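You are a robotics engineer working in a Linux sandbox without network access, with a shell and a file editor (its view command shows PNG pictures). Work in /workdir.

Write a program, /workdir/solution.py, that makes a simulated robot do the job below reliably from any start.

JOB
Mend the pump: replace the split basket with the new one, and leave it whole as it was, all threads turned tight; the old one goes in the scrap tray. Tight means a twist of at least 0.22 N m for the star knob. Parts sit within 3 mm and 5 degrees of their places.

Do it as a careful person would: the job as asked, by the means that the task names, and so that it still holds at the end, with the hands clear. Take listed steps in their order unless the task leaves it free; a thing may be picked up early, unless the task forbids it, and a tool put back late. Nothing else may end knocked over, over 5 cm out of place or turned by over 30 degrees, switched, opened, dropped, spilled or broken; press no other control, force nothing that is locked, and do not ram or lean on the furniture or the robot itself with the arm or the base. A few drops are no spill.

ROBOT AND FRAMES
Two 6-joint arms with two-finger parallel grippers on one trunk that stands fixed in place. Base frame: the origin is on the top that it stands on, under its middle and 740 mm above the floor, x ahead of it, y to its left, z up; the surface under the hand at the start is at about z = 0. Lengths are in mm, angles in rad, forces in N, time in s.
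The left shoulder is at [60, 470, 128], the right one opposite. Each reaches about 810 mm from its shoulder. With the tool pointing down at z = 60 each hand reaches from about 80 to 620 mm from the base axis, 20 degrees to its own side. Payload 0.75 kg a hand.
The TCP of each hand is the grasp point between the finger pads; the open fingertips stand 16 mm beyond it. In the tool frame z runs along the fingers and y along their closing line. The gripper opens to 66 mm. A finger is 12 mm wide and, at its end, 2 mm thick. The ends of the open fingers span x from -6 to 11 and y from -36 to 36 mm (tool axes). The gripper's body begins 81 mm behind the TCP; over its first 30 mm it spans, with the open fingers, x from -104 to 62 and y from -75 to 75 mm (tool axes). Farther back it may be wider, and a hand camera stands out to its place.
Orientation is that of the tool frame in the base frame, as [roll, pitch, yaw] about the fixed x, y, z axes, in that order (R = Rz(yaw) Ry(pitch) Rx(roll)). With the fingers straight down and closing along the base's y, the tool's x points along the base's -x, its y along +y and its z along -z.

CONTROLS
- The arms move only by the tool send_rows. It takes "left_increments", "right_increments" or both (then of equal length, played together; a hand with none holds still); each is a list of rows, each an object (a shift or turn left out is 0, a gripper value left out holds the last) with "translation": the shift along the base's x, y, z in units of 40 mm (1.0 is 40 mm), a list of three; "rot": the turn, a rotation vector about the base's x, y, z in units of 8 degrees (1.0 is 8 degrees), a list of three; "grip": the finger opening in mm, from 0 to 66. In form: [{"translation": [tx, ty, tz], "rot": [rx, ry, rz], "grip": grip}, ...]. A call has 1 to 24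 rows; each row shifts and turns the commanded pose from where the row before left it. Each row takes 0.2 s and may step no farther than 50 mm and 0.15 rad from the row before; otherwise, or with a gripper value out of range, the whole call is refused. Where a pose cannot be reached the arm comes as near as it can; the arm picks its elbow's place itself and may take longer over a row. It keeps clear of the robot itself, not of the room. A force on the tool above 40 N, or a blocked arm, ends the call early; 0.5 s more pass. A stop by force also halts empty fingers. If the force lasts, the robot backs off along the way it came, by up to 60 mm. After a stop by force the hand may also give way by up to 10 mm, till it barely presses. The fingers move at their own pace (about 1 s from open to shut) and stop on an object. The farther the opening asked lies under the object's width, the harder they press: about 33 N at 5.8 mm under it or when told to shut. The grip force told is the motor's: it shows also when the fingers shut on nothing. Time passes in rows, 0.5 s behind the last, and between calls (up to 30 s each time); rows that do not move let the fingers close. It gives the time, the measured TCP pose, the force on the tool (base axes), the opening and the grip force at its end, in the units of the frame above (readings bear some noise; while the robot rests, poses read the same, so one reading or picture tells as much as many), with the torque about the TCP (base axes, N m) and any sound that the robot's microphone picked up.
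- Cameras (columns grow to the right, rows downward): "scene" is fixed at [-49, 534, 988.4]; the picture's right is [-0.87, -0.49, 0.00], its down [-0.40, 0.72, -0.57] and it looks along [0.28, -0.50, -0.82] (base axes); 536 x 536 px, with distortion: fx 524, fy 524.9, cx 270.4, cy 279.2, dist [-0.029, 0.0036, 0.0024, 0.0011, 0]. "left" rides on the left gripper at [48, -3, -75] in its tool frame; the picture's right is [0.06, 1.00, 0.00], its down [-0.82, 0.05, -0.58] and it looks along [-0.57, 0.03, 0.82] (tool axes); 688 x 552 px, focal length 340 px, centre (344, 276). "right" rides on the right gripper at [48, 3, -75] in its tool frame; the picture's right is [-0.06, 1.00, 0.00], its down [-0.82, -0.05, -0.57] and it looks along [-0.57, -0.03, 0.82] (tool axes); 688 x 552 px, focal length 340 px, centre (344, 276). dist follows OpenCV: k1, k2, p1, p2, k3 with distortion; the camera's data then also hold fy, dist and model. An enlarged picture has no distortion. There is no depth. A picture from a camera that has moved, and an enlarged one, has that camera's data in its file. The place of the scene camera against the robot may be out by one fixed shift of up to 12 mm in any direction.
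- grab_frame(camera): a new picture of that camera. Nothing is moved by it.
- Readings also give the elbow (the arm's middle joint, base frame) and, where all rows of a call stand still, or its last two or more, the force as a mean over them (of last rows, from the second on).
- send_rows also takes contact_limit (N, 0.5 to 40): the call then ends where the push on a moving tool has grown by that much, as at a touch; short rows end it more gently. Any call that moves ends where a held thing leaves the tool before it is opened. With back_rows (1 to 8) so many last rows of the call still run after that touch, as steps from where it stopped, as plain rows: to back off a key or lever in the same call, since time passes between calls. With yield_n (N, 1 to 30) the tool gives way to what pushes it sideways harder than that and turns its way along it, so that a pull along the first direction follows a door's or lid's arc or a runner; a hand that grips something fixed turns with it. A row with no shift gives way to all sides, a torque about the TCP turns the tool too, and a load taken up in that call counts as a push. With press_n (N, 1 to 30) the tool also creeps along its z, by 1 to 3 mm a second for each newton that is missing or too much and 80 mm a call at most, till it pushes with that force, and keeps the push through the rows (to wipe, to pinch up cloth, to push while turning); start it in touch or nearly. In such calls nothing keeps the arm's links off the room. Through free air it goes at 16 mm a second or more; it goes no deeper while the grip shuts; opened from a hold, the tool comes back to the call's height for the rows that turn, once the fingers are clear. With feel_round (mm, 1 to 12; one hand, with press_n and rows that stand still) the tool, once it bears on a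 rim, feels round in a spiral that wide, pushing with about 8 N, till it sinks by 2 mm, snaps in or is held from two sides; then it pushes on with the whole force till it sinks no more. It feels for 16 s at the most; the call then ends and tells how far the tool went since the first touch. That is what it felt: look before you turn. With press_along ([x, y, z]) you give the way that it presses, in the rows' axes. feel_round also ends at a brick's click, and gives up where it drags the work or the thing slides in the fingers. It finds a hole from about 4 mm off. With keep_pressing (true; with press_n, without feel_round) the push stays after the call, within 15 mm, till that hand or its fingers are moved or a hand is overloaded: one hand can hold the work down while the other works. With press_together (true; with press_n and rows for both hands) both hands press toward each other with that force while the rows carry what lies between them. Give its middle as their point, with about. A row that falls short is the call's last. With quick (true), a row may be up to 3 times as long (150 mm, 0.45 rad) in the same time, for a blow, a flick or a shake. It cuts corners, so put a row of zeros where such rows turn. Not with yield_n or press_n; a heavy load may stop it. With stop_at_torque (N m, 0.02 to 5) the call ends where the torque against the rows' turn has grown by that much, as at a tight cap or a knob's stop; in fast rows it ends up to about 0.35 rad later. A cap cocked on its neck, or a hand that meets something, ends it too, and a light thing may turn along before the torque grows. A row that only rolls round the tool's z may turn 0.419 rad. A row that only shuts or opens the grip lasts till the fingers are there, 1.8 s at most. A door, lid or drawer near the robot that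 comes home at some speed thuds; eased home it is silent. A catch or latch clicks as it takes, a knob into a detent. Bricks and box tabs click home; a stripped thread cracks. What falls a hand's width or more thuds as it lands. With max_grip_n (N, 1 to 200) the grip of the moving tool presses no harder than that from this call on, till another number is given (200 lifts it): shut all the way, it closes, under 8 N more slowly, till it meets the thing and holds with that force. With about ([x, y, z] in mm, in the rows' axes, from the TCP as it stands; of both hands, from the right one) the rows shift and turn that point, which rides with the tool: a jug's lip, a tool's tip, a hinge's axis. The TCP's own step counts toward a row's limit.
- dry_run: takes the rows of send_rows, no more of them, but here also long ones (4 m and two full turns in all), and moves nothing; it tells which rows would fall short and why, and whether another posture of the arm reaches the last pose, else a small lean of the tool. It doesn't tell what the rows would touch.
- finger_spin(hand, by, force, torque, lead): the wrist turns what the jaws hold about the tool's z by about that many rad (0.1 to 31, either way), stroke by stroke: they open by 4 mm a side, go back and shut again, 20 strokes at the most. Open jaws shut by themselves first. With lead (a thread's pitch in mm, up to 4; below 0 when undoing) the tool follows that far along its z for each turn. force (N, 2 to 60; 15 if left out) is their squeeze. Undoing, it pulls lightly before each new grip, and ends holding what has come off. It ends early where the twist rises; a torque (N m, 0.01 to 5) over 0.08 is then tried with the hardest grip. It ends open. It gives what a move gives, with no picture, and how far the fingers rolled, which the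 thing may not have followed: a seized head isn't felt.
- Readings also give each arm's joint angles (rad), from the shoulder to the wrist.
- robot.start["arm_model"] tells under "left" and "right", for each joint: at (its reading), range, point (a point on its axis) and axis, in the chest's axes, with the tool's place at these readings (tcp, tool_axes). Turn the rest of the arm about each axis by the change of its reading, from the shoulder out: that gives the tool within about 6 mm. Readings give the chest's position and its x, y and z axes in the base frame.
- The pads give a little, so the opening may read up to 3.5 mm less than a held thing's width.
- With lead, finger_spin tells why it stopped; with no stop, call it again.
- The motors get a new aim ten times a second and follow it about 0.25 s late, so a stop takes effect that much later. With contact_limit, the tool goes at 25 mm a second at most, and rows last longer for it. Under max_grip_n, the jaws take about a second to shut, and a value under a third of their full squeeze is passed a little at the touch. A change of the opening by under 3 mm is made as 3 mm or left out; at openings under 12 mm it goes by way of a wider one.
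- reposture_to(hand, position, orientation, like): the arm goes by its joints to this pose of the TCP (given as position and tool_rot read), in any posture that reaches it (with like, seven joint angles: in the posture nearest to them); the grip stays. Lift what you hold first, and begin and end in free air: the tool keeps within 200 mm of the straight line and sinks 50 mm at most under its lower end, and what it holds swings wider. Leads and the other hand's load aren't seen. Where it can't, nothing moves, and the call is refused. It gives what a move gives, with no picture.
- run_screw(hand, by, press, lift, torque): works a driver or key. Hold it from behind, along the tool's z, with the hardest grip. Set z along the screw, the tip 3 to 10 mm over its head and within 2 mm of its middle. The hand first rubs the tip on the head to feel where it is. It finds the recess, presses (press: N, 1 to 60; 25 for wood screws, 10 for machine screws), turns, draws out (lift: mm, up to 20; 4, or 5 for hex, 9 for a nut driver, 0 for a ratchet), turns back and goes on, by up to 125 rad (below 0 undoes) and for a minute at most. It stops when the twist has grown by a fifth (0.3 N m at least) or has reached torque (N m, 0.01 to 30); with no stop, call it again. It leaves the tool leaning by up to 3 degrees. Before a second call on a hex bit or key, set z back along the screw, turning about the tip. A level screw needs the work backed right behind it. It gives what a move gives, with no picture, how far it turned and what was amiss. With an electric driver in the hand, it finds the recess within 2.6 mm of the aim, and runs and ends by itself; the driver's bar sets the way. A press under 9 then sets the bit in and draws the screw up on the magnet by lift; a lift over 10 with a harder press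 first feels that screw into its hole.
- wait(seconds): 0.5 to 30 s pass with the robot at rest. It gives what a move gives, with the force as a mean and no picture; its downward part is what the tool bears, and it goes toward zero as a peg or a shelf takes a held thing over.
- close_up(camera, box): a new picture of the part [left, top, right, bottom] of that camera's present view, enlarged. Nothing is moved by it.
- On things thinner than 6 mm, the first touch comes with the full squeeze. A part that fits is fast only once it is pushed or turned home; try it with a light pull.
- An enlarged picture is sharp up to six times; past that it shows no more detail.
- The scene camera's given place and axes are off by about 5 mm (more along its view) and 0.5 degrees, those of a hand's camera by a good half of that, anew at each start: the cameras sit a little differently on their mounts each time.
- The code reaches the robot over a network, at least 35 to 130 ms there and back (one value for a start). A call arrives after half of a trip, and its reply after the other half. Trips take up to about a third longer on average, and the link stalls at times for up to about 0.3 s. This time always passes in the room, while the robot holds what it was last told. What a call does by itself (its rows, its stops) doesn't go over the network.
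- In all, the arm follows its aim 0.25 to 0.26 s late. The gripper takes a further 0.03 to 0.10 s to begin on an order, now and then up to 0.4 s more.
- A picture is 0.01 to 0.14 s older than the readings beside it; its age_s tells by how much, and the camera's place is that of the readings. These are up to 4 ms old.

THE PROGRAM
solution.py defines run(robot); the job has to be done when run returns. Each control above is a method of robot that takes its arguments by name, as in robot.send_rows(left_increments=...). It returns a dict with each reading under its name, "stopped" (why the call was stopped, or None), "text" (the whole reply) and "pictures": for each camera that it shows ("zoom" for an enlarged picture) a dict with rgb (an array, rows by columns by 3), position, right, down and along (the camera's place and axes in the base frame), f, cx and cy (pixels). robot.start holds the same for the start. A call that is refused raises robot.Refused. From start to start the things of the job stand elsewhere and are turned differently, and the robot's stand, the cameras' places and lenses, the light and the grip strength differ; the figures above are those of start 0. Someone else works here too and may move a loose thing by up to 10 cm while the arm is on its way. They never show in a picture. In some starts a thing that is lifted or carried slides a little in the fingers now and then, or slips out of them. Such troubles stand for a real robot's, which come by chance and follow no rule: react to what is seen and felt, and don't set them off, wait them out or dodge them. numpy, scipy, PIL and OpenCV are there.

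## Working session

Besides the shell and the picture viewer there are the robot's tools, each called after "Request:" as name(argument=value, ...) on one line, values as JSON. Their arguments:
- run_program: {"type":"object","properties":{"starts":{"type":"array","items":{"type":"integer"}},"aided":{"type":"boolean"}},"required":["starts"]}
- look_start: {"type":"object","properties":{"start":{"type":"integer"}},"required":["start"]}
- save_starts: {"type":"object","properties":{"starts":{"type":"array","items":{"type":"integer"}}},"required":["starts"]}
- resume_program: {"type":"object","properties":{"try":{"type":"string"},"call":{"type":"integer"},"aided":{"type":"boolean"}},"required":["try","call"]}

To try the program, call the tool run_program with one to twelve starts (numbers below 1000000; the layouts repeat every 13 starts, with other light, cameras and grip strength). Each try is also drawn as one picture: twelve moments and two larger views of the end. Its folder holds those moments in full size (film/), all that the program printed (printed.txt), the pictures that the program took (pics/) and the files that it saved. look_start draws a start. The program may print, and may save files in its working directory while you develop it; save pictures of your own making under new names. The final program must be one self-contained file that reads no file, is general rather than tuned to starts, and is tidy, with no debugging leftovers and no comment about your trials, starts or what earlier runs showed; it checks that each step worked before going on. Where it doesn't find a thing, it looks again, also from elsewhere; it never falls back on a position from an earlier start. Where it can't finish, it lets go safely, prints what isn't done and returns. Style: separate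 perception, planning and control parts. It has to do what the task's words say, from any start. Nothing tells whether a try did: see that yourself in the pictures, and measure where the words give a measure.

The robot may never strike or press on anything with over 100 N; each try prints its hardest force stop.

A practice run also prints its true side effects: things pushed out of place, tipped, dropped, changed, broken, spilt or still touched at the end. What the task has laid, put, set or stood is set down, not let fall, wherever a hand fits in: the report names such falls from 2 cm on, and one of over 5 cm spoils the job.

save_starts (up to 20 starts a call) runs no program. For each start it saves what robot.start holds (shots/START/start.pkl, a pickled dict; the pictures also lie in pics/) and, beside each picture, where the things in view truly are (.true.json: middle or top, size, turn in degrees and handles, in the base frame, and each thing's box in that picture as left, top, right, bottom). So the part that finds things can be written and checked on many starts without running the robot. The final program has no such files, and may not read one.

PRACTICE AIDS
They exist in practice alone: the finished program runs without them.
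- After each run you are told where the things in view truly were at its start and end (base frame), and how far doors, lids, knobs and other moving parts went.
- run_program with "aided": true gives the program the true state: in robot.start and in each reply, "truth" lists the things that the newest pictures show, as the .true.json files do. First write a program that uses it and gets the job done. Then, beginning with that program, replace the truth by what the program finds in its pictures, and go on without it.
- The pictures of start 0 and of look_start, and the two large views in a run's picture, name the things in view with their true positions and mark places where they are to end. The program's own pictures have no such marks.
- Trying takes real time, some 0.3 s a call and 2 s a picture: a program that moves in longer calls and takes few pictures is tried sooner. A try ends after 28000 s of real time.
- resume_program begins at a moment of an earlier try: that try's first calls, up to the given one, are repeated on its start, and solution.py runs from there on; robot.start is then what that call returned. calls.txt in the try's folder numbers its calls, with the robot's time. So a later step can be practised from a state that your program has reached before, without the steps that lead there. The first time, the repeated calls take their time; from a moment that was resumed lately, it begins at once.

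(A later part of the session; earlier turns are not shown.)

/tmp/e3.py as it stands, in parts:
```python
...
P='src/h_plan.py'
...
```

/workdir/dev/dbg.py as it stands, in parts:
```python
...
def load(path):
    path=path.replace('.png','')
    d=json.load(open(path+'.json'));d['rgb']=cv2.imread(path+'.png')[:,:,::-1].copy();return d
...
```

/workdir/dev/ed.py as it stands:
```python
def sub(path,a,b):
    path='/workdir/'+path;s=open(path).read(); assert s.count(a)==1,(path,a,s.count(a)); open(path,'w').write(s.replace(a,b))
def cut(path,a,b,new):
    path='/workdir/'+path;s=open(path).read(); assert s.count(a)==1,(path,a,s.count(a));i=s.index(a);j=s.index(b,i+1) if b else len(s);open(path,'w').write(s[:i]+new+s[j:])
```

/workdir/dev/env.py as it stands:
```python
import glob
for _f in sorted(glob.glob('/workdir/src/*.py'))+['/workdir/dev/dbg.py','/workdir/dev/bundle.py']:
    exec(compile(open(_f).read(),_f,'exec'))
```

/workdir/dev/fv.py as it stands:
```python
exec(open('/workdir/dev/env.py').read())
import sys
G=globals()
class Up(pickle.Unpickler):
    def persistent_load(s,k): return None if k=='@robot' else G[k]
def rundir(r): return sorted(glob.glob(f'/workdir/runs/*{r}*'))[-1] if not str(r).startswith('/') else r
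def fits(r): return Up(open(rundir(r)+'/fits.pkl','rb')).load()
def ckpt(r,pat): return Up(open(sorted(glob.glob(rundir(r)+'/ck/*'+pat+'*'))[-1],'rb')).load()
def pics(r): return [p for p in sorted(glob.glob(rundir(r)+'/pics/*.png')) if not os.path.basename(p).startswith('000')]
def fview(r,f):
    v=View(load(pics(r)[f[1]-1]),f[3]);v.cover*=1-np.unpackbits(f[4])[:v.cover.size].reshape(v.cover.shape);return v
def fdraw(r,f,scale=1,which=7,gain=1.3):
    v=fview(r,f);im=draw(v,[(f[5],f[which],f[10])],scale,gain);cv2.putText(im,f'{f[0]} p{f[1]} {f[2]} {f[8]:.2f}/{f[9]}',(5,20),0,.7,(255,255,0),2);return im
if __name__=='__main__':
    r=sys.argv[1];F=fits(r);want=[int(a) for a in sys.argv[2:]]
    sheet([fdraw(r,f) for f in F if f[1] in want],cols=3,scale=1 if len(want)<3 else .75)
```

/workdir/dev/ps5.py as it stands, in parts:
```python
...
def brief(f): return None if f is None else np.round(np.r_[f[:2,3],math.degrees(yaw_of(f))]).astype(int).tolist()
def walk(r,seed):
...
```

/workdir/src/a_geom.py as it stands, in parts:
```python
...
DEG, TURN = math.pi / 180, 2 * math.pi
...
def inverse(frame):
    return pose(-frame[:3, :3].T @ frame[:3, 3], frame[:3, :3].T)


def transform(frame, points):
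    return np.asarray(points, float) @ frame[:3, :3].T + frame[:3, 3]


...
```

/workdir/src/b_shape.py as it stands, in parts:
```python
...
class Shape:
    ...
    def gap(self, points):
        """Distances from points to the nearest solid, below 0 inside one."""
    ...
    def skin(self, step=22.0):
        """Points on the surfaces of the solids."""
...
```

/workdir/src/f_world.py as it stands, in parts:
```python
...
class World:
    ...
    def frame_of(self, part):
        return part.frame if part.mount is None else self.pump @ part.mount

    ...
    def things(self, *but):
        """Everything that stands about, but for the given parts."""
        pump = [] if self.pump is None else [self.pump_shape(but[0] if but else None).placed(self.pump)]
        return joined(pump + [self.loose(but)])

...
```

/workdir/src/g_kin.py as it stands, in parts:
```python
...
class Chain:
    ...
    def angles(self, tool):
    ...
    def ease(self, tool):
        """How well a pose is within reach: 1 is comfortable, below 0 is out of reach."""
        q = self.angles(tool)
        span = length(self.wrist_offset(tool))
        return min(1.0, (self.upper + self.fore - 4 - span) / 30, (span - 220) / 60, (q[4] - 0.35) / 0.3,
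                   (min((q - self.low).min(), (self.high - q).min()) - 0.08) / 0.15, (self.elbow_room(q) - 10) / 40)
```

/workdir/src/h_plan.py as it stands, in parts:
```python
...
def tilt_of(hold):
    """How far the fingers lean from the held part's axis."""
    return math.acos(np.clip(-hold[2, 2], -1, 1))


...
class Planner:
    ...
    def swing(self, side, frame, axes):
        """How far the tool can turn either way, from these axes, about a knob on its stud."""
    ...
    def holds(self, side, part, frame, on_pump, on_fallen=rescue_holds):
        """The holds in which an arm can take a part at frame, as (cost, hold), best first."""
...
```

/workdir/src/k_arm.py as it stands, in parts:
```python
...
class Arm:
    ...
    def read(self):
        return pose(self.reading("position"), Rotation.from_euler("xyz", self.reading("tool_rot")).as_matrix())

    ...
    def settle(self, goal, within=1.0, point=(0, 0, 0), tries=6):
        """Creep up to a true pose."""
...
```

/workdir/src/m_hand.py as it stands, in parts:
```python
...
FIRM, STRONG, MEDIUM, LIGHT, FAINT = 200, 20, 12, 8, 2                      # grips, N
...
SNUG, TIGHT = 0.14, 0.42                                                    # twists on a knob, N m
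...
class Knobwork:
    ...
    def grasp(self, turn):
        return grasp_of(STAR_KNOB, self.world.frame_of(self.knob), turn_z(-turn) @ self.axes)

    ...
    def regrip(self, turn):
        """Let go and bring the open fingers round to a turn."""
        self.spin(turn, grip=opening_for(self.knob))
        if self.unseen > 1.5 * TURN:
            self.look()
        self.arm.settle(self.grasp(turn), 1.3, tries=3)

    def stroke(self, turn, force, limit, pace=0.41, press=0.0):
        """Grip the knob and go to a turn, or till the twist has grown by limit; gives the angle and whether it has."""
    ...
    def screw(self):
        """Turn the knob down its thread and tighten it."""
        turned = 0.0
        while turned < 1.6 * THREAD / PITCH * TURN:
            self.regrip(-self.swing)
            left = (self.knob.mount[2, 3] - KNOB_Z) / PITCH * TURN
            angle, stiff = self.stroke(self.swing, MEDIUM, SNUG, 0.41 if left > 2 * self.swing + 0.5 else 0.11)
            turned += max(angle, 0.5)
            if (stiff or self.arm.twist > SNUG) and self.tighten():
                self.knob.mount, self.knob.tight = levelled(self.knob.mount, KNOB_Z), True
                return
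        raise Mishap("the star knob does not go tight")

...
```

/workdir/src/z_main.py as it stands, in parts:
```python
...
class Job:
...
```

```bash
cd /workdir; grep -n "lowered\|!!\|held star" runs/041_start206/notes.txt | head -24 | cut -c1-190
```

```text
178: 165     held star knob [ 246.7   39.2  267.9 -173.2    0.5] true [([361.0, 161.0, 237.0], 135.0, 0), ([243.0, 40.0, 269.0], -174.0, 1)] hold [-0.5 -0.  25.1]
182: 169     held star knob [ 560.   360.2   51.6 -118.5    0.3] true [([361.0, 161.0, 237.0], 135.0, 0), ([556.0, 360.0, 52.0], -119.0, 0)] hold [-0.7 -0.1 25.3]
183: 182     lowered -23.7 p [558.5 360.9   1.6] [ -0.7   0.8 -23.7  -0.1   0.1   0.2] F [-1.2, 0.1, -0.1] tw -0.03 w 37.5 24.3
184: 182     !! Mishap set_down the star knob finds no stand there
188: 185    held star knob [ 557.8  360.8   47.4 -118.4    0.6] true [([361.0, 161.0, 237.0], 135.0, 0), ([554.0, 361.0, 48.0], -119.0, 1)] hold [-0.7 -0.1 25.3]
192: 188     held star knob [ 418.   340.7   50.6 -125.6    0.7] true [([361.0, 161.0, 237.0], 135.0, 0), ([414.0, 341.0, 51.0], -126.0, 1)] hold [-0.6  0.  25.2]
193: 194     lowered 0.4 p [419.  340.2  25.5] [-0.4 -0.1  0.4 -0.1 -0.2 -0. ] F [-3.1, 0.3, 11.6] tw 0.08 w 37.5 23.9
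260: 239     held star knob [363.5 160.6 270.9 178.8   3.4] true [([361.0, 160.0, 272.0], 178.0, 3), ([415.0, 341.0, 15.0], -127.0, 0)] hold [-1.1 -0.  26.9]
264: 242     held star knob [ 560.3  243.    52.6 -159.5    0.2] true [([558.0, 241.0, 54.0], -160.0, 0), ([415.0, 341.0, 15.0], -127.0, 0)] hold [-1.2  0.  26.9]
265: 256     lowered -22.9 p [559.9 240.5   4.1] [ -0.2   0.6 -22.8   0.1  -0.2  -0. ] F [2.9, -1.3, -0.6] tw 0.04 w 37.5 23.9
266: 256     !! Mishap set_down the star knob finds no stand there
270: 259    held star knob [ 558.6  241.    49.4 -159.7    0.5] true [([556.0, 240.0, 51.0], -160.0, 1), ([415.0, 341.0, 15.0], -127.0, 0)] hold [-1.2 -0.  26.9]
274: 262     held star knob [ 598.9  500.4   50.2 -131.6    0.4] true [([598.0, 499.0, 51.0], -132.0, 1), ([415.0, 341.0, 15.0], -127.0, 0)] hold [-1.2 -0.1 27. ]
275: 275     lowered -21.9 p [600.2 499.7   5.1] [  0.   -0.3 -21.9  -0.   -0.2  -0.2] F [-0.9, 0.2, -0.1] tw -0.02 w 37.5 24.1
276: 275     !! Mishap set_down the star knob finds no stand there
280: 278    held star knob [ 597.7  499.6   49.7 -131.9    0.1] true [([597.0, 498.0, 51.0], -133.0, 0), ([415.0, 341.0, 15.0], -127.0, 0)] hold [-1.2 -0.1 27. ]
284: 281     held star knob [ 298.9  420.5   54.4 -146.7    0.1] true [([297.0, 421.0, 55.0], -147.0, 0), ([415.0, 341.0, 15.0], -127.0, 0)] hold [-1.  -0.1 26.8]
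285: 287     lowered 0.1 p [300.7 419.7  26.9] [ 0.4 -0.2  0.1 -0.1 -0.4 -0. ] F [-2.0, 1.0, 15.7] tw 0.01 w 37.5 23.2
329: 319     lowered -1.0 p [322.6 317.9  18.4] [ 0.8 -0.9 -1.  -0.5 -0.5 -0.1] F [-2.4, 0.5, 9.3] tw 0.01 w 25.7 25.8
359: 348     lowered -0.2 p [421.3 459.9  50.6] [-0.5  0.1 -0.2 -0.  -0.4 -0.1] F [-3.2, -0.1, 13.7] tw -0.04 w 35.0 26.0
396: 382     lowered -1.0 p [139.1 -40.2 119.9] [ 1.2 -0.2 -1.  -0.6 -0.1  0.1] F [0.3, 3.2, -0.3] tw -0.03 w 8.1 25.8
432: 412     lowered -0.8 p [  -1.5 -183.7  125.4] [-0.1  1.5 -0.8  0.8  0.1 -0.1] F [0.4, 0.4, 11.6] tw -0.02 w 8.1 26.0
482: 447     lowered -0.4 p [306.9  99.  172.3] [ 0.5 -0.3 -0.4 -0.3 -0.3 -0.2] F [2.2, -1.6, 8.3] tw 0.00 w 8.1 26.4
530: 475     lowered -0.1 p [305.2 100.1 209.4] [-0.1  0.6 -0.1 -0.5 -0.3  0.1] F [3.2, -3.0, 8.2] tw 0.02 w 35.0 25.9
```

```bash
cd /workdir; N=$(grep -n "fingers missed" runs/041_start198/notes.txt | head -1 | cut -d: -f1); sed -n "$((N-34)),$((N+8))p" runs/041_start198/notes.txt | cut -c1-200
```

```text
 621     ->  [203.6 -33.2   0.  -97.4   0. ] err [-4.   5.5 -4.1  1.8 -1.7  0.8]
 622     settled p [120.  -21.9 262.2] [-0.  -0.4 -0.9 -0.2 -0.3 -0.2] F [0.7, -4.1, 2.1] tw -0.03 w 37.5 32.6
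 625     lowered 1.8 p [119.5 -20.4 258.7] [-0.5  1.1  1.8 -0.5 -0.1 -0.1] F [1.5, -5.3, 9.7] tw -0.03 w 37.5 33.0
 626     stroke 0.60 -> 0.60 False z230.4 p [120.5 -20.5 258.9] [-0.   1.3  2.5 -0.4 -0.3 -0. ] F [1.1, -5.8, -0.7] tw -0.03 w 37.5 33.6
 628      clasp p [120.6 -20.  259.2]  F [0.0, 0.8, -3.6] tw 0.01 w 38.5 4.0
 629       WATCH star knob [126. -27. 269.] -> [125. -24. 275.] 18.0 6
 630     comes_off True p [119.5 -17.7 288.3]  F [-0.5, 1.9, -2.2] tw 0.02 w 37.5 30.5
 631     settled p [117.  -18.5 287.6] [-3.   2.1 -0.7  0.4  0.  -0.3] F [-0.3, 5.8, -5.4] tw 0.01 w 37.5 30.6
 633      fit part 0.95/61 [ 0.6 -1.7  1.7 -5.8 -1.7  1.1] pic 119
 633     held star knob [119.9 -21.9 251.3  52.8   5.6] true [([126.0, -26.0, 252.0], 52.0, 6), ([293.0, -50.0, 237.0], -98.0, 0)] hold [ 0.5  0.2 27.2]
 633      match left (1.5, 0.5) 0.94/144 [ 0.2 -0.5 -0.  -0.1 -0.   0.1] pic 119
 633     ->  [203.7 -33.3   0.  -97.3   0. ] err [-4.   5.5 -4.1  1.8 -1.7  0.8]
 638     settled p [120.3 -22.7 262. ] [-0.2  0.5 -1.8  0.4 -0.2 -0. ] F [1.0, -4.0, 1.8] tw 0.01 w 37.5 30.1
 641     lowered 1.4 p [119.1 -22.2 259.1] [-1.3  1.   1.4 -0.8  0.1 -0.1] F [-1.6, 5.3, -5.5] tw 0.01 w 37.5 29.6
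 642     stroke 0.60 -> 0.60 False z230.4 p [119.1 -22.8 258.6] [-1.5 -0.4  2.3 -0.1 -0.4 -0. ] F [0.2, -11.6, 9.3] tw 0.02 w 37.5 30.4
 644      clasp p [119.4 -21.8 260.2]  F [0.0, 6.8, -8.9] tw 0.04 w 38.8 4.2
 645          REPLY send_rows ['stopped in row 10 (left hand): the held thing left the tool; the commanded pose is now the measured one']
 645       !! Mishap send stopped in row 10 (left hand): the held thing left the tool; the commanded pose is now the measured one
 646     comes_off False p [119.2 -13.3 280.1]  F [-1.3, 4.6, -2.6] tw 0.05 w 55.5 0.1
 646     # reach left
 649       swept left 1 p [121.7 -19.3 290.8] [ 2.  -2.2 -0.2  0.1  0.1 -0.2] F [-0.6, 3.0, -4.1] tw 0.01 w 55.5 0.0
 650        match left (1.5, 0.5) 0.78/268 [-1.3 -0.8 -0.7 -0.1  0.1  0. ] pic 120
 650       ->  [202.9 -33.4   0.  -97.4   0. ] err [-4.1  5.3 -4.2  1.9 -1.6  1. ]
 650       fit part 0.94/86 [-0.4 -0.6  0.3 -0.  -0.   9. ] pic 120
 650      star knob believed [119.2 -23.2 243.8  26.6   0. ] true [([125.0, -27.0, 245.0], 26.0, 0), ([292.0, -49.0, 237.0], -98.0, 0)]
 651      settled p [120.1 -19.9 293.3] [ 1.7 -2.2  2.3 -0.1 -0.1 -0.2] F [0.5, -6.1, 5.3] tw -0.03 w 55.5 0.0
 657      settled p [120.  -23.6 260.1] [ 0.9 -1.1  3.7 -0.5 -0.2  0.1] F [-0.3, -0.9, 0.4] tw 0.04 w 55.5 0.0
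 657     # screw swing 1.13
 661      settled p [118.  -22.5 265.5] [-0.5  0.5  9.2 -0.7 -0.1  0.1] F [0.0, 8.8, -5.0] tw 0.05 w 55.5 0.1
 662        WATCH star knob [126. -27. 244.] -> [128. -29. 252.] -104.0 1
 663      stroke 1.13 -> 2.27 False z229.9 p [122.5 -23.8 267.9] [ 2.7 -1.  12.  -0.1  0.4  0. ] F [1.3, -7.2, 3.7] tw 0.01 w 38.0 10.3
 664       WATCH star knob [ 364. -285.   15.] -> [-134.  -47. -725.] -88.0 180
 664          REPLY send_rows ['heard: thud, thud, thud']
 668      settled p [118.2 -24.  256.6] [-0.3 -1.   0.7 -0.2  0.3 -0. ] F [-0.5, 4.9, -3.5] tw -0.01 w 55.0 0.0
 670       !! Mishap stroke the fingers missed the star knob
 670   # EMPTY HAND
 672   # TRACK star knob
 672    # find pump
 673     swept left 1 p [182.5  42.  358. ] [ 1.  -0.  -0.9  0.2  0.1  0.1] F [-0.7, 2.2, -3.1] tw 0.03 w 66.0 0.1
 674      match left (1.5, 0.5) 0.93/336 [-0.1  0.1 -0.2 -0.1 -0.1  0.2] pic 121
 674     ->  [202.6 -33.1   0.  -97.2   0. ] err [-5.   5.2 -4.1  1.9 -1.2  1. ]
 674    pump [202.6 -33.1   0.  -97.2   0. ] true [([209.0, -39.0, 184.0], -97.0, 0)] [([199.0, -111.0, 117.0], -98.0, 0)]
 674    # SEARCH star knob
```

```bash
cd /workdir; cat src/k_arm.py | sed -n 1,245p; ls dev/
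```

```text
# =============================================================================
# Control: one arm
# =============================================================================


class Mishap(Exception):
    """Something went wrong that another try may put right."""


class Failure(Exception):
    """The job can't go on."""


class Friction:
    """Learns where each joint comes to rest against its aim.

    A Kalman filter for each joint: an offset, a sag under the arm's weight, and the
    slack by which the joint trails its aim in the direction in which it last moved.
    """

    SIZE = np.array([1.2, 3.0, 2.0, 1.3, 1.5, 1.3]) / 1000   # scatter of a joint's stopping place, rad

    def __init__(self):
        self.state = np.array([[0, 0, 3], [4, 12, 19], [2, 3, 6], [0, 0, 3], [0, 0, 4], [0, 0, 3.5]]) / 1000
        self.doubt = np.array([np.diag((size * np.array([1.5, 1.5, 1.5])) ** 2) for size in self.SIZE])

    @staticmethod
    def terms(burden, way):
        return np.c_[np.ones(6), burden / 500, -way]

    def lag(self, burden, way):
        return (self.state * self.terms(burden, way)).sum(1)

    def learn(self, burden, way, miss, travel):
        """Take in by how much a move missed; after a long one the joints' swing has a part in that."""
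        self.doubt[:, 0, 0] += self.SIZE ** 2 * (0.06 + 0.3 * min(travel, 1.0))
        self.doubt[:, 2, 2] += self.SIZE ** 2 * 0.02
        for joint in np.flatnonzero(way):
            terms = self.terms(burden, way)[joint]
            shared = self.doubt[joint] @ terms
            gain = shared / (terms @ shared + (self.SIZE[joint] * min(1 + 12 * travel, 6)) ** 2)
            self.state[joint] += gain * np.clip(miss[joint], -0.015, 0.015)
            self.doubt[joint] -= np.outer(gain, shared)


class Arm:
    """Moves one arm in true poses, making up for its joints' friction and its pose error."""

    def __init__(self, robot, side):
        self.robot, self.side = robot, side
        self.chain = Chain(robot.start, side)
        self.error = HandError(self.chain)
        self.friction = Friction()
        self.reply = robot.start
        self.mount = inverse(self.read) @ View(robot.start["pictures"][side]).frame   # of the camera
        self.samples = [robot.start["pictures"][side]]
        self.aim = None     # the commanded pose, while it is known
        self.load = 0.0     # weight in the hand, N

    # --- readings ---

    def reading(self, name):
        return self.reply[f"{self.side}_{name}"]

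    @property
    def read(self):
        return pose(self.reading("position"), Rotation.from_euler("xyz", self.reading("tool_rot")).as_matrix())

    @property
    def q(self):
        return self.chain.angles(self.read)

    @property
    def opening(self):
        return self.reading("gripper_width")

    @property
    def twist(self):
        """The torque that the hand exerts about its fingers' direction."""
        return -float(self.read[:3, 2] @ self.reading("torque"))

    @property
    def tool(self):
        """The true pose of the tool, as well as it is known."""
        read = self.read
        return nudge(self.error.at(self.q, self.load), read[:3, 3]) @ read

    def to_read(self, tool):
        """What the motors read when the tool truly is at this pose."""
        read = tool
        for _ in range(3):
            error = self.error.at(self.chain.angles(read), self.load)
            read = pose(tool[:3, 3] - error[:3], rotation(-error[3:]) @ tool[:3, :3])
        return read

    # --- commands ---

    def send(self, steps, grip=None, **options):
        """Play pose steps as rows, after a row that sets the grip; tells whether a torque limit ended them."""
        rows = [{"translation": [float(v) for v in step[:3] / 40], "rot": [float(v) for v in step[3:] / (8 * DEG)]}
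                for step in steps]
        if grip is not None:
            rows.insert(0, {"grip": float(grip)})
        for step in steps:
            self.aim = nudge(step, self.aim[:3, 3]) @ self.aim
        for first in range(0, len(rows), 24):
            try:
                self.reply = self.robot.send_rows(**{f"{self.side}_increments": rows[first:first + 24]}, **options)
            except self.robot.Refused as refusal:
                self.aim = None
                raise Mishap(str(refusal)) from refusal
            stopped, short = self.reply["stopped"], any("out of reach" in key for key in self.reply)
            if stopped or short:
                self.aim = None
                if stopped and "stop_at_torque" in options and "torque" in stopped:
                    return True
                if stopped and "arm on something" in stopped:
                    raise Failure(f"the {self.side} arm is blocked")
                raise Mishap(stopped or f"the {self.side} arm fell short")
        return False

    def sync(self):
        """Give the arm an absolute aim where it is, if its commanded pose is not known."""
        if self.aim is None:
            self.aim = self.chain.tool(self.q - self.friction.lag(self.chain.burden(self.q), np.zeros(6)))
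            angles = Rotation.from_matrix(self.aim[:3, :3]).as_euler("xyz")
            with suppress(self.robot.Refused):
                self.reply = self.robot.reposture_to(hand=self.side, position=self.aim[:3, 3].tolist(),
                                                     orientation=angles.tolist(),
                                                     like=list(self.reading("joint angles")))

    def drive(self, postures, free=True, **options):
        """Go through joint angles, one set a row, each joint's aim leading it by its slack; like send.

        The lead is taken out at the end, or the joints would creep on. Their friction is
        learnt from where they end, unless the way may not be free and they got stuck.
        """
        self.sync()
        begin = due = self.q
        aims, way = [], np.zeros(6)
        for wanted in postures:
            moves = np.abs(wanted - due) > 0.0006
            way, due = np.where(moves, np.sign(wanted - due), way), np.where(moves, wanted, due)
            aims.append(due - self.friction.lag(self.chain.burden(due), way))
        burden, before, steps = self.chain.burden(due), self.aim, []
        for aim in aims + aims[-1:] * 2 + [due - self.friction.lag(burden, np.zeros(6))]:
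            after = self.chain.tool(self.chain.allowed(aim))
            step = difference(after, before)
            parts = math.ceil(max(length(step[:3]) / 48, length(step[3:]) / 0.145, 1e-9))
            steps += [step / parts] * parts
            before = after
        if self.send(steps, **options):
            return True
        miss = self.q - due
        if free and np.abs(miss).max() > 0.04:
            self.aim = None
        elif free or length(miss[1:3]) < 0.5 * length((due - begin)[1:3]):
            self.friction.learn(burden, way, miss, length((due - begin)[1:3]))
        return False

    @staticmethod
    def shares(change, pace):
        """How far along a move each row ends, with a soft start and stop."""
        count = max(1, math.ceil(1.3 * max(length(change[:3]) / pace, length(change[3:]) / min(0.14, pace / 150))))
        shares = np.arange(1, count + 1) / count
        return shares - 0.05 * np.sin(TURN * shares)

    def glide(self, goal, pace=12.0, free=True):
        """Move the tool straight to a true pose, at most pace mm a row."""
        begin = self.read
        change = difference(self.to_read(goal), begin)
        poses = [nudge(change * share, begin[:3, 3]) @ begin for share in self.shares(change, pace)]
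        self.drive([self.chain.angles(read) for read in poses], free)

    def sweep(self, goals, pace=38.0):
        """Go by the joints through true poses."""
        postures = [self.q]
        for goal in goals:
            begin, end = postures[-1], self.chain.angles(self.to_read(goal))
            change = self.chain.jacobian((begin + end) / 2) @ (end - begin)
            postures += [begin + (end - begin) * share for share in self.shares(change, pace)]
        self.drive(postures[1:])

    def trim(self, goal, point=(0, 0, 0), free=True):
        """Make a small move to a true pose, with most care for a point of the tool.

        A big joint that has little to do stays put and the wrist makes up for it.
        """
        q = self.q
        wanted = self.chain.angles(self.to_read(goal)) - q
        held = np.abs(wanted) < [0.003, 0.004, 0.003, 0, 0, 0]
        jacobian = self.chain.jacobian(q)
        jacobian[:3] += np.cross(jacobian[3:].T, goal[:3, :3] @ point).T
        jacobian *= np.array([1, 1, 0.3, 50, 50, 90])[:, None]
        change = np.zeros(6)
        change[~held] = np.linalg.lstsq(jacobian[:, ~held], jacobian @ wanted, rcond=0.02)[0]
        self.drive([q + change / 2, q + change], free)

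    def is_at(self, goal, within, point=(0, 0, 0)):
        """Whether a point of the tool is within so many mm of its place sideways, and the rest near enough."""
        tool = self.tool
        miss, turn = transform(goal, point) - transform(tool, point), difference(goal, tool)[3:]
        return (length(miss[:2]) < within and abs(miss[2]) < within + 1.2
                and abs(turn[2]) < within / 90 and length(turn[:2]) < (0.6 + within / 2) * DEG)

    def settle(self, goal, within=1.0, point=(0, 0, 0), tries=6):
        """Creep up to a true pose."""
        for _ in range(tries):
            if self.is_at(goal, within, point):
                return
            if length(goal[:3, 3] - self.tool[:3, 3]) > 8:
                self.glide(goal)
            else:
                self.trim(goal, point)

    def relax(self):
        """Stop pressing."""
        self.drive([self.q], free=False)

    def roll(self, angle, pace=0.41, **options):
        """Turn the wrist alone about the tool's z; tells whether a torque limit ended that."""
        self.sync()
        count = max(1, math.ceil(abs(angle) / pace))
        return self.send([np.r_[0, 0, 0, self.aim[:3, 2] * angle / count]] * count, **options)

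    def orbit(self, pivot, angle, pace, press, **options):
        """Turn the tool, aiming press mm too low, clockwise about the vertical through pivot; like roll."""
        begin, change = shifted(self.tool, -UP * press), np.r_[0, 0, 0, -UP * angle]
        tools = [nudge(change * share, pivot) @ begin for share in self.shares(change, 150 * pace)]
        return self.drive([self.chain.angles(self.to_read(tool)) for tool in tools], False, **options)

    def grip(self, opening, force=200):
        self.send([], grip=opening, max_grip_n=force)
        return self.opening

    # --- camera ---

    def picture(self):
        return self.robot.grab_frame(camera=self.side)["pictures"][self.side]

    def view(self):
        """A new picture from the hand's camera, with the fingers masked out."""
        tool = self.tool
bundle.py
dbg.py
drops.py
dv.py
ed.py
env.py
fv.py
go.py
inject.py
kin.py
ld.py
mc.py
old
plansim.py
pm.py
ps2.py
ps3.py
ps4.py
ps5.py
r1.py
raw.py
rec1.py
rec2.py
remap.py
sc.py
sum.py
sysid.py
t1.py
t2.py
t2.sh
tmap.py
umap.py
x.py
xlib.py
```

```bash
cd /workdir; cat dev/dv.py | head -30; sed -n 1,60p dev/x.py | cut -c1-220
```

```text
import sys,re,glob
for r in sys.argv[1:]:
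    print('##',r);L=open(f'/workdir/runs/{r}/notes.txt').read().split('\n');nf=0;out=[];on=False
    for i,l in enumerate(L):
        l=re.sub(' +',' ',l).strip()
        if '=====' in l: on=False
        if 'DROP' in l: on=True;l=re.sub(r' row.* at ',' at ',l)
        if 'INSPECT False' in l: nf+=1;last=L[i+1];continue
        if 'INSPECT True' in l: l+=(' (%d false)'%nf if nf else '')+' '+re.sub(' +',' ',L[i+1]).split('believed')[1];nf=0
        elif not re.search('!!|FAILED|DROP|Traceback|leant',l) or 'held thing left' in l or (not on and '!!' in l and 0): continue
        if 'FAILED' in l and nf: l+=' (%d false) '%nf+last.split('true')[1]
        out.append(l[:165])
    n=int(__import__('os').environ.get('N',30))
    print('\n'.join(out[-n:] if __import__('os').environ.get('T') else out[:n]))

# ---------------- dev harness ----------------
import pickle,time,os,traceback,functools,glob
np.set_printoptions(precision=1,suppress=True,linewidth=220)
G=globals()
class Rec:
    """logs calls; keeps notes in a file instead of stdout"""
    def __init__(s,robot):
        s.r=robot;s.start=robot.start;s.Refused=robot.Refused;s.log=[];s.truth=robot.start.get('truth');s.n=0;s.pics=0;s.t=robot.start.get('t',0);s.known={}
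    def __getattr__(s,name):
        f=getattr(s.r,name)
        def g(**k):
            s.n+=1
            try: r=f(**k)
            except s.Refused as e:
                note('REFUSED',name,e);raise
            s.t=r.get('t',s.t)
            if r.get('pictures'): s.pics+=1
            if 'truth' in r:s.truth=r['truth']
            if 'truth' in r: watch(s,r)
            s.log.append((s.n,name,k,{a:(b if a!='pictures' else {c:{x:y for x,y in p.items() if x!='rgb'} for c,p in b.items()}) for a,b in r.items()}))
            extra=[l for l in r['text'].split('\n') if l and not l.startswith(('left_','right_','t:','chest','taken','left joints allow','right joints allow','hardest press','stops so far'))]
            if extra and name!='grab_frame' and name!='close_up': note('   REPLY',name,extra)
            return r
        return g
    def save(s): pickle.dump(s.log,open('log.pkl','wb'))
def watch(s,r):
    T=r['truth'];T=T['things'] if isinstance(T,dict) else T;job=JOB[0]
    held=[h.part.name for h in job.hands.values() if h.part is not None] if job else []
    for t in T:
        if 'centre' not in t or t['name'] in held:continue
        old=s.known.setdefault(t['name'],[]);c=np.array(t['centre'])
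        near=min(old,key=lambda o:length(o-c),default=None)
        if near is None or length(near-c)>6:
            if near is not None: note('WATCH',t['name'],near,'->',c,t['yaw'],t.get('tilt'))
            old.append(c)
NOTE=open('notes.txt','w');REC=[None];JOB=[None];DEPTH=[0]
def note(*a): print(f'{REC[0].n if REC[0] else 0:4d}',' '*DEPTH[0],*a,file=NOTE,flush=True)
def tthings(name):
    T=REC[0].truth or []
    if isinstance(T,dict): T=T['things']
    return [t for t in T if t['name']==name]
def tinfo(name): return [(t.get('centre',t.get('top')),t['yaw'],t.get('tilt')) for t in tthings(name)]
def d6(d): return np.r_[d[:3],np.degrees(d[3:])]
def brief(f): return None if f is None else np.r_[f[:3,3],math.degrees(yaw_of(f)),math.degrees(lean_of(f))]
def show(a,tag,goal=None):
    note(tag,'p',a.tool[:3,3],'' if goal is None else d6(difference(a.tool,goal)),'F',a.reading('force'),'tw %.2f'%a.twist,'w',a.opening,a.reading('finger_force'))
class Pk(pickle.Pickler):
    def persistent_id(s,o):
        if o is REC[0]: return '@robot'
        if isinstance(o,(type,Kind,Shape)):
            for k,v in G.items():
                if v is o and (not isinstance(o,type) or o.__module__==Job.__module__): return k
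class Up(pickle.Unpickler):
    def persistent_load(s,k): return REC[0] if k=='@robot' else G[k]
def dump(obj,path):
    with open(path,'wb') as f: Pk(f).dump(obj)
def checkpoint(tag):
    os.makedirs('ck',exist_ok=True);dump((REC[0].n,JOB[0]),f'ck/{REC[0].n:04d}_{tag}.pkl')
def trace(cls,name,after=None,before=None):
```

```bash
cd /workdir; cat > /tmp/l198.py <<'E'
import pickle,numpy as np,sys
np.set_printoptions(precision=1,suppress=True,linewidth=220)
L=pickle.load(open('/workdir/runs/041_start198/log.pkl','rb'))
for n,name,k,r in L:
    if 636<=n<=665 and name!='grab_frame':
        rows=k.get('left_increments',[]);t=sum((np.array(x.get('translation',[0,0,0]))*40 for x in rows),np.zeros(3))
        print(n,name[:5],len(rows),'cmd',t,'p',np.array(r['left_position']),'F',np.array(r['left_force']),'w',r['left_gripper_width'],'q',np.round(np.array(r['left_joint angles'])*1000).astype(int),{a:b for a,b in k.items() if 'incr' not in a and a not in('position','orientation','like')})
E
python3 /tmp/l198.py; grep -n "" runs/041_start198/notes.txt | awk '$2>=612 && $2<=622' | cut -c1-200
```

```text
636 send_ 5 cmd [-0.1 -0.7 -0.6] p [124.5 -29.2 264.5] F [ 1.9 -7.5  3. ] w 37.5 q [1424  578    0  593   47 1904  -45] {}
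637 send_ 5 cmd [0.  0.2 0.7] p [123.4 -29.4 263.7] F [ 0.6 -8.2  4.3] w 37.5 q [1426  578    0  597   47 1902  -45] {}
638 send_ 5 cmd [-0.1  0.1  0.8] p [124.4 -28.2 266.1] F [ 1.  -4.   1.8] w 37.5 q [1426  578    0  588   42 1911  -45] {}
639 send_ 4 cmd [ 0.2 -0.5 -4.3] p [123.5 -28.2 262.9] F [-1.2 -1.1 -1.2] w 37.5 q [1424  559    0  632   51 1880  -47] {}
640 send_ 4 cmd [ 0.2 -0.4 -2.9] p [123.5 -28.1 262.9] F [-0.3 -1.7  1.9] w 37.5 q [1426  550    0  649   49 1866  -44] {}
641 send_ 5 cmd [ 0.2 -0.5 -3.6] p [123.2 -27.7 263.2] F [-1.6  5.3 -5.5] w 37.5 q [1426  534    0  674   51 1848  -47] {}
642 send_ 10 cmd [-0.7  1.9  4. ] p [123.2 -28.3 262.8] F [  0.2 -11.6   9.3] w 37.5 q [1415  562    0  628   77 1883 -646] {'max_grip_n': 200, 'stop_at_torque': 0.42}
643 send_ 4 cmd [-0.5 -1.   1.6] p [123.2 -28.3 262.8] F [ 1.4 -7.3  0.9] w 37.5 q [1417  560    0  630   75 1883 -644] {}
644 send_ 1 cmd [0. 0. 0.] p [123.5 -27.3 264.3] F [ 0.   6.8 -8.9] w 38.8 q [1417  553    0  637   70 1878 -644] {'max_grip_n': 2}
645 send_ 10 cmd [-0.5  6.  13.8] p [123.5 -18.7 283.9] F [-0.5  4.7 -2.1] w 12.0 q [1415  611    0  461   70 2026 -641] {}
646 send_ 1 cmd [0. 0. 0.] p [123.6 -18.7 284.1] F [-1.3  4.6 -2.6] w 55.5 q [1415  611    0  461   70 2026 -641] {'max_grip_n': 200}
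647 send_ 1 cmd [0. 0. 0.] p [123.6 -18.7 284.3] F [-0.6  4.1 -2.7] w 55.5 q [1415  611    0  459   70 2028 -641] {'max_grip_n': 200}
648 repos 0 cmd [0. 0. 0.] p [123.8 -18.2 288.7] F [-0.8  3.6 -4. ] w 55.5 q [1415  613    0  443   70 2035 -641] {'hand': 'left'}
649 send_ 9 cmd [ 0.4 -4.6 11.7] p [125.9 -24.6 295.2] F [-0.6  3.  -4.1] w 55.5 q [1422  497    0  628   40 1852  -30] {}
651 send_ 5 cmd [-1.5 -0.6 -0. ] p [124.2 -25.2 297.5] F [ 0.5 -6.1  5.3] w 55.5 q [1426  497    0  621   40 1852  -26] {}
652 repos 0 cmd [0. 0. 0.] p [124.1 -23.8 305.6] F [-1.5  7.5 -5.7] w 55.5 q [1426  497    0  595   40 1868  -26] {'hand': 'left'}
653 send_ 10 cmd [ -0.9  -5.5 -36.1] p [124.6 -29.7 265.9] F [-0.9  5.  -4.4] w 55.5 q [1426  447    0  822   42 1702  -28] {}
654 send_ 5 cmd [-0.1  0.   0.1] p [124.6 -29.1 265.8] F [-0.7  4.2 -3.5] w 55.5 q [1426  445    0  822   38 1703  -28] {}
655 send_ 5 cmd [-0.3  0.1  0.5] p [123.5 -30.2 263.8] F [ 0.6 -3.2  2.1] w 55.5 q [1426  443    0  836   49 1691  -24] {}
656 send_ 5 cmd [0.  0.2 0.1] p [124.3 -30.1 264.4] F [ 1.  -6.5  3.7] w 55.5 q [1426  442    0  834   44 1691  -24] {}
657 send_ 5 cmd [-0.3  0.1 -0. ] p [123.9 -29.1 264.2] F [-0.3 -0.9  0.4] w 55.5 q [1429  436    0  845   37 1686  -23] {}
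658 send_ 15 cmd [0.3 0.9 2. ] p [123.2 -30.1 265.5] F [ 0.4 -8.4  4.6] w 55.5 q [1487  546    0  651 -108 1854 1121] {}
659 send_ 5 cmd [-1.4 -0.5 -3.5] p [121.5 -30.  261.4] F [ 0.1 -0.2 -1.2] w 55.5 q [1485  534    0  686  -98 1831 1126] {}
660 send_ 5 cmd [ 0.2  0.2 -0.2] p [121.5 -29.8 260.9] F [ 0.1  4.1 -3.4] w 55.5 q [1485  529    0  695  -98 1826 1126] {}
661 send_ 5 cmd [ 0.1  0.3 -0.2] p [121.7 -28.  268.9] F [ 0.   8.8 -5. ] w 55.5 q [1485  529    0  667 -101 1847 1126] {}
662 send_ 24 cmd [ 4.7 -3.1  3.2] p [126.8 -30.2 274.4] F [-1.2  8.7 -5.9] w 38.0 q [ 1370   581     0   564   182  1911 -1155] {'max_grip_n': 12, 'stop_at_torque': 0.14}
663 send_ 2 cmd [-2.4  3.4  5.8] p [126.6 -29.3 272.4] F [ 1.3 -7.2  3.7] w 38.0 q [ 1370   581     0   567   182  1915 -1161] {'max_grip_n': 12, 'stop_at_torque': 0.14}
664 send_ 24 cmd [-4.6 -1.5 -4.6] p [122.2 -27.5 275.5] F [-0.9  8.2 -6.1] w 55.0 q [1489  536    0  632 -110 1869 1117] {}
665 send_ 2 cmd [1.1 3.9 5.8] p [122.3 -27.  276.8] F [ 0.1 -3.8  1.6] w 55.0 q [1489  538    0  625 -110 1874 1122] {}
601: 612     clasp p [304.4 400.   27.1]  F [-0.3, 0.2, -0.6] tw 0.03 w 37.5 33.4
602: 613     lifted p [307.5 400.8  70.1]  F [0.5, 0.5, -0.4] tw -0.02 w 37.5 32.7
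603: 614      fit part 0.92/59 [-0.1  0.1  0.2  0.4  0.5  0.5] pic 115
604: 614     held star knob [307.4 399.8  56.7  28.5   0.8] true [([317.0, 396.0, 58.0], 28.0, 1), ([293.0, -50.0, 237.0], -98.0, 0)] hold [ 2.6 -0.1 26.7]
605: 616    swept left 3 p [117.3 -19.1 273.6] [-2.7  2.3  0.2  0.4 -0.1 -0.3] F [-1.0, 4.2, -2.9] tw -0.04 w 37.5 32.8
606: 617    # fit_on left
607: 618      fit part 0.98/59 [ 0.   0.1  0.1 -0.  -0.1 -0.1] pic 117
608: 618     held star knob [117.5 -20.  260.3  51.6   0.5] true [([124.0, -24.0, 261.0], 51.0, 0), ([293.0, -50.0, 237.0], -98.0, 0)] hold [ 2.6 -0.  26.6]
609: 618      match left (1.5, 0.5) 0.96/142 [-0.1 -0.2 -0.4 -0.1  0.   0. ] pic 117
610: 618     ->  [203.5 -33.1   0.  -97.4   0. ] err [-4.   5.4 -4.2  1.8 -1.7  0.9]
611: 619     settled p [119.6 -20.9 274.8] [-0.4  0.3  1.  -0.2  0.1  0. ] F [0.8, -5.6, 3.4] tw 0.02 w 37.5 33.2
612: 621      fit part 0.91/58 [ 0.1  0.1  0.3 -0.1 -0.3  0.2] pic 118
613: 621     held star knob [119.6 -20.2 249.3  52.1   0.5] true [([126.0, -24.0, 250.0], 51.0, 1), ([293.0, -50.0, 237.0], -98.0, 0)] hold [ 2.7  0.1 26.3]
614: 621      match left (1.5, 0.5) 0.93/145 [ 0.1 -0.6 -0.3 -0.1 -0.   0. ] pic 118
615: 621     ->  [203.6 -33.2   0.  -97.4   0. ] err [-4.   5.5 -4.1  1.8 -1.7  0.8]
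616: 622     settled p [120.  -21.9 262.2] [-0.  -0.4 -0.9 -0.2 -0.3 -0.2] F [0.7, -4.1, 2.1] tw -0.03 w 37.5 32.6
```

```bash
cd /workdir; cat > dev/st1.py <<'E'
import pickle,numpy as np,sys,glob,re
np.set_printoptions(precision=1,suppress=True,linewidth=220)
R=[];fit=[]
for d in sum((sorted(glob.glob('/workdir/runs/%s_*'%r)) for r in sys.argv[1:]),[]):
    L={n:(name,k,r) for n,name,k,r in pickle.load(open(d+'/log.pkl','rb'))}
    N=open(d+'/notes.txt').read().split('\n');phase=''
    for i,l in enumerate(N):
        if '=====' in l: phase=l
        if 'stroke' in l and '->' in l and '!!' not in l:
            j=i-1
            while j>i-4 and 'settled' not in N[j]: j-=1
            if 'settled' not in N[j]: continue
            v=lambda s:np.array(re.findall(r'\[([^\]]*)\]',s)[1].split(),float)
            n=int(l.split()[0]);name,k,r=L[n];side='left' if 'left_increments' in k else 'right'
            R.append((r[side+'_joint angles'][3],*v(N[j])[:3],*v(l)[:3],'seat' in phase,int(d.split('start')[1]),n))
        if 'comes_off' in l and 'seat' in phase: fit.append((int(d.split('start')[1]),'True' in l))
R=np.array(R);print(len(R),'fits',len(fit),'came off',[s for s,t in fit if t])
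for lo,hi in((0,.55),(.55,.65),(.65,.75),(.75,.9),(.9,1.2),(1.2,3)):
    m=(R[:,0]>=lo)&(R[:,0]<hi);r=R[m]
    if len(r):
        q=lambda x:np.percentile(x,[50,90,99,100])
        print(lo,hi,len(r),'xy',q(np.hypot(r[:,1],r[:,2])),'|z|',q(abs(r[:,3])),'end xy',q(np.hypot(r[:,4],r[:,5])),'rise',q(r[:,6]-r[:,3]))
print(R[(abs(R[:,3])>5)|(np.hypot(R[:,1],R[:,2])>4)])
E
python3 dev/st1.py 039 040 041
```

```text
1954 fits 70 came off [179, 198]
0.55 0.65 7 xy [0.7 1.  1.2 1.3] |z| [1.9 6.3 8.9 9.2] end xy [1.  2.1 2.8 2.9] rise [0.  3.3 4.  4.1]
0.65 0.75 465 xy [0.7 1.2 1.3 1.8] |z| [1.1 2.2 2.9 3.5] end xy [0.7 1.6 3.9 4.6] rise [-0.1  1.3  3.9  5.1]
0.75 0.9 862 xy [0.7 1.2 1.3 2.1] |z| [1.  2.1 3.5 5.1] end xy [0.7 1.4 2.3 4.1] rise [0.1 1.6 3.4 8.1]
0.9 1.2 331 xy [0.5 1.  1.3 1.8] |z| [0.7 1.8 2.3 2.5] end xy [0.5 1.2 2.  3.1] rise [0.1 0.9 2.2 7. ]
1.2 3 289 xy [0.4 0.9 1.2 1.3] |z| [0.6 1.5 2.2 2.3] end xy [0.4 1.  2.7 3.7] rise [0.1 0.6 2.1 3.7]
[[  0.8   0.9   0.7  -5.1  -1.5   1.1  -5.5   0.  175.   53. ]
 [  0.6  -0.5   0.5   9.2   2.7  -1.   12.    1.  198.  663. ]]
```

```bash
cd /workdir; cat > /tmp/p198.py <<'E'
exec(open('/workdir/dev/fv.py').read().split("if __name__")[0])
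for r,pat in (('041_start198','06*star_knob_seat'),('041_start199','0*star_knob_table'),('041_start203','0*star_knob_table'),('041_start197','0*star_knob_table')):
  n,J=Up(open(sorted(glob.glob(rundir(r)+'/ck/'+pat+'*'))[0],'rb')).load();W,P=J.world,J.planner
  for k in W.knobs:
    for side in P.chains:
        ch=P.chains[side];f=W.pump@k.seat;k.mount,k.frame=k.seat,None
        print(r,side,f[:2,3].round(),[(round(c),round(tilt_of(h)/DEG),round(float(ch.ease(f@inverse(h))),2),round(float(ch.angles(f@inverse(h))[2]),2),round(P.swing(side,f,(f@inverse(h))[:3,:3])/DEG)) for c,h in P.holds(side,k,f,True)[:5]])
print(ch.upper,ch.fore,ch.hand,ch.low,ch.high)
E
ls runs/041_start198/ck | tail -5; python3 /tmp/p198.py; awk '$1>=600 && $1<=611' runs/041_start198/notes.txt | grep plan
```

```text
0598_star_knob_seat.pkl
0670_mishap.pkl
0707_failed.pkl
0707_mishap.pkl
0710_end.pkl
 604    plan left tilt 8 cost 29 NoneTraceback (most recent call last):
  File "/tmp/p198.py", line 3, in <module>
    n,J=Up(open(sorted(glob.glob(rundir(r)+'/ck/'+pat+'*'))[0],'rb')).load();W,P=J.world,J.planner
                ~~~~~~~~~~~~~~~~~~~~~~~~~~~~~~~~~~~~~~~~~~~^^^
IndexError: list index out of range
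```

```bash
cd /workdir; sed -i "s/06\*star_knob_seat/0598/" /tmp/p198.py; python3 /tmp/p198.py
```

```text
041_start198 left [286. -44.] [(86, 28, 1.0, 0.85, 45), (93, 30, 1.0, 0.9, 50), (98, 32, 1.0, 0.96, 50), (102, 34, 1.0, 1.01, 55), (105, 36, 1.0, 1.05, 55)]
041_start198 right [286. -44.] [(25, 2, 0.95, 0.66, 149), (27, 4, 1.0, 0.72, 80), (28, 6, 1.0, 0.77, 80), (30, 8, 1.0, 0.83, 80), (35, 10, 1.0, 0.88, 80)]
041_start198 left [120. -22.] [(20, 6, 0.99, 0.67, 55), (21, 8, 1.0, 0.73, 65), (24, 10, 1.0, 0.79, 70), (29, 12, 1.0, 0.84, 75), (36, 14, 1.0, 0.89, 75)]
041_start198 right [120. -22.] [(1, 0, 1.0, 0.83, 149), (4, 2, 1.0, 0.88, 149), (8, 4, 1.0, 0.93, 80), (12, 6, 1.0, 0.97, 80), (16, 8, 1.0, 1.01, 80)]
041_start199 left [312. -35.] [(60, 30, 1.0, 0.89, 45), (64, 32, 1.0, 0.94, 50), (68, 34, 1.0, 0.99, 50), (72, 36, 1.0, 1.04, 55), (76, 38, 1.0, 1.09, 55)]
041_start199 right [312. -35.] [(23, 8, 1.0, 0.68, 50), (24, 10, 1.0, 0.74, 60), (24, 12, 1.0, 0.8, 65), (28, 14, 1.0, 0.85, 70), (32, 16, 1.0, 0.91, 70)]
041_start199 left [146. -61.] [(41, 20, 1.0, 0.78, 45), (44, 22, 1.0, 0.84, 50), (48, 24, 1.0, 0.9, 55), (52, 26, 1.0, 0.95, 55), (56, 28, 1.0, 1.0, 60)]
041_start199 right [146. -61.] [(0, 0, 1.0, 1.03, 149), (4, 2, 1.0, 1.07, 149), (8, 4, 1.0, 1.11, 80), (12, 6, 1.0, 1.14, 80), (16, 8, 1.0, 1.18, 80)]
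041_start203 left [354.   8.] [(48, 24, 1.0, 0.83, 45), (52, 26, 1.0, 0.89, 50), (56, 28, 1.0, 0.94, 55), (63, 30, 1.0, 0.99, 55), (69, 32, 1.0, 1.04, 60)]
041_start203 right [354.   8.] [(56, 28, 1.0, 0.85, 45), (60, 30, 1.0, 0.9, 50), (64, 32, 1.0, 0.96, 50), (68, 34, 1.0, 1.01, 55), (72, 36, 1.0, 1.05, 55)]
041_start203 left [186.   6.] [(13, 2, 0.99, 0.67, 149), (14, 4, 1.0, 0.73, 80), (15, 6, 1.0, 0.79, 80), (16, 8, 1.0, 0.84, 80), (20, 10, 1.0, 0.89, 80)]
041_start203 right [186.   6.] [(19, 6, 1.0, 0.7, 65), (19, 8, 1.0, 0.76, 75), (20, 10, 1.0, 0.81, 75), (24, 12, 1.0, 0.87, 80), (28, 14, 1.0, 0.92, 80)]
041_start197 left [ 437. -149.] []
041_start197 right [ 437. -149.] [(20, 6, 1.0, 0.68, 60), (20, 8, 1.0, 0.74, 70), (21, 10, 1.0, 0.8, 70), (24, 12, 1.0, 0.85, 75), (28, 14, 1.0, 0.9, 75)]
041_start197 left [339. -13.] [(56, 28, 1.0, 0.88, 45), (60, 30, 1.0, 0.93, 50), (64, 32, 1.0, 0.98, 55), (68, 34, 1.0, 1.03, 55), (72, 36, 1.0, 1.08, 60)]
041_start197 right [339. -13.] [(40, 20, 1.0, 0.8, 50), (44, 22, 1.0, 0.86, 50), (48, 24, 1.0, 0.91, 55), (52, 26, 1.0, 0.96, 60), (56, 28, 1.0, 1.01, 60)]
305.8393369074684 300.0053499522967 199.70640951156273 [-3.05 -1.62 -0.16 -3.05 -1.83 -3.05] [3.05 1.42 2.91 3.05 2.2  3.05]
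```

```bash
cd /workdir; python3 - <<'E'
exec(open('dev/ed.py').read())
sub('src/m_hand.py','''        self.arm.settle(self.grasp(turn), 1.3, tries=3)
''','''        self.arm.settle(self.grasp(turn), 1.3, tries=3)
        self.arm.settle(self.grasp(turn), 3.0, tries=4)
''')
sub('src/m_hand.py','''            angle, stiff = self.stroke(self.swing, MEDIUM, SNUG, 0.41 if left > 2 * self.swing + 0.5 else 0.11)
''','''            pace = 0.41 if left > 2 * self.swing + 0.5 else 0.11
            angle, stiff = self.stroke(self.swing, MEDIUM, SNUG, pace, 0.0 if turned else 2.0)
''')
E
cat > /tmp/p188.py <<'E'
exec(open('/workdir/dev/ps5.py').read().split("if __name__=='__main__':\n    seed")[0])
old=Job.plan
def plan(s,part,goal):
    try: return old(s,part,goal)
    except Failure:
        W,P=s.world,s.planner
        for p in W.parts: print(p.name,brief(W.frame_of(p)),p.mount is not None,brief(p.berth))
        print('pump',brief(W.pump),'gap',W.things(part).gap(transform(part.frame,part.kind.shape.skin())).min())
        for side in P.chains: print(side,len(P.holds(side,part,part.frame,False)))
        raise
Job.plan=plan
print(walk('/workdir/runs/040_start188',3188))
E
python3 /tmp/p188.py;  cat /tmp/w1.txt /tmp/w2.txt | grep FAIL | cut -c1-300; cat /tmp/w1.txt /tmp/w2.txt | wc -l
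```

```text
star knob [501, -158, -107] False [500, -160, -108]
star knob [440, -241, -160] False [440, -240, -159]
clamp bar [336, -316, 33] False None
strainer lid [271, -29, -87] True None
split basket [401, 186, -40] False None
new basket [271, -29, -87] True None
scrap tray [402, 186, -1] False None
pump [271, -29, -87] gap 11.75452177874175
left 0
right 0
FAIL no hand can bring the clamp bar to the seat ['moved clamp bar [336, -316, 33]', 'STOCK']
040_start188 6 3 FAIL no hand can bring the clamp bar to the seat ['moved clamp bar [336, -316, 33]', 'STOCK']
56
```

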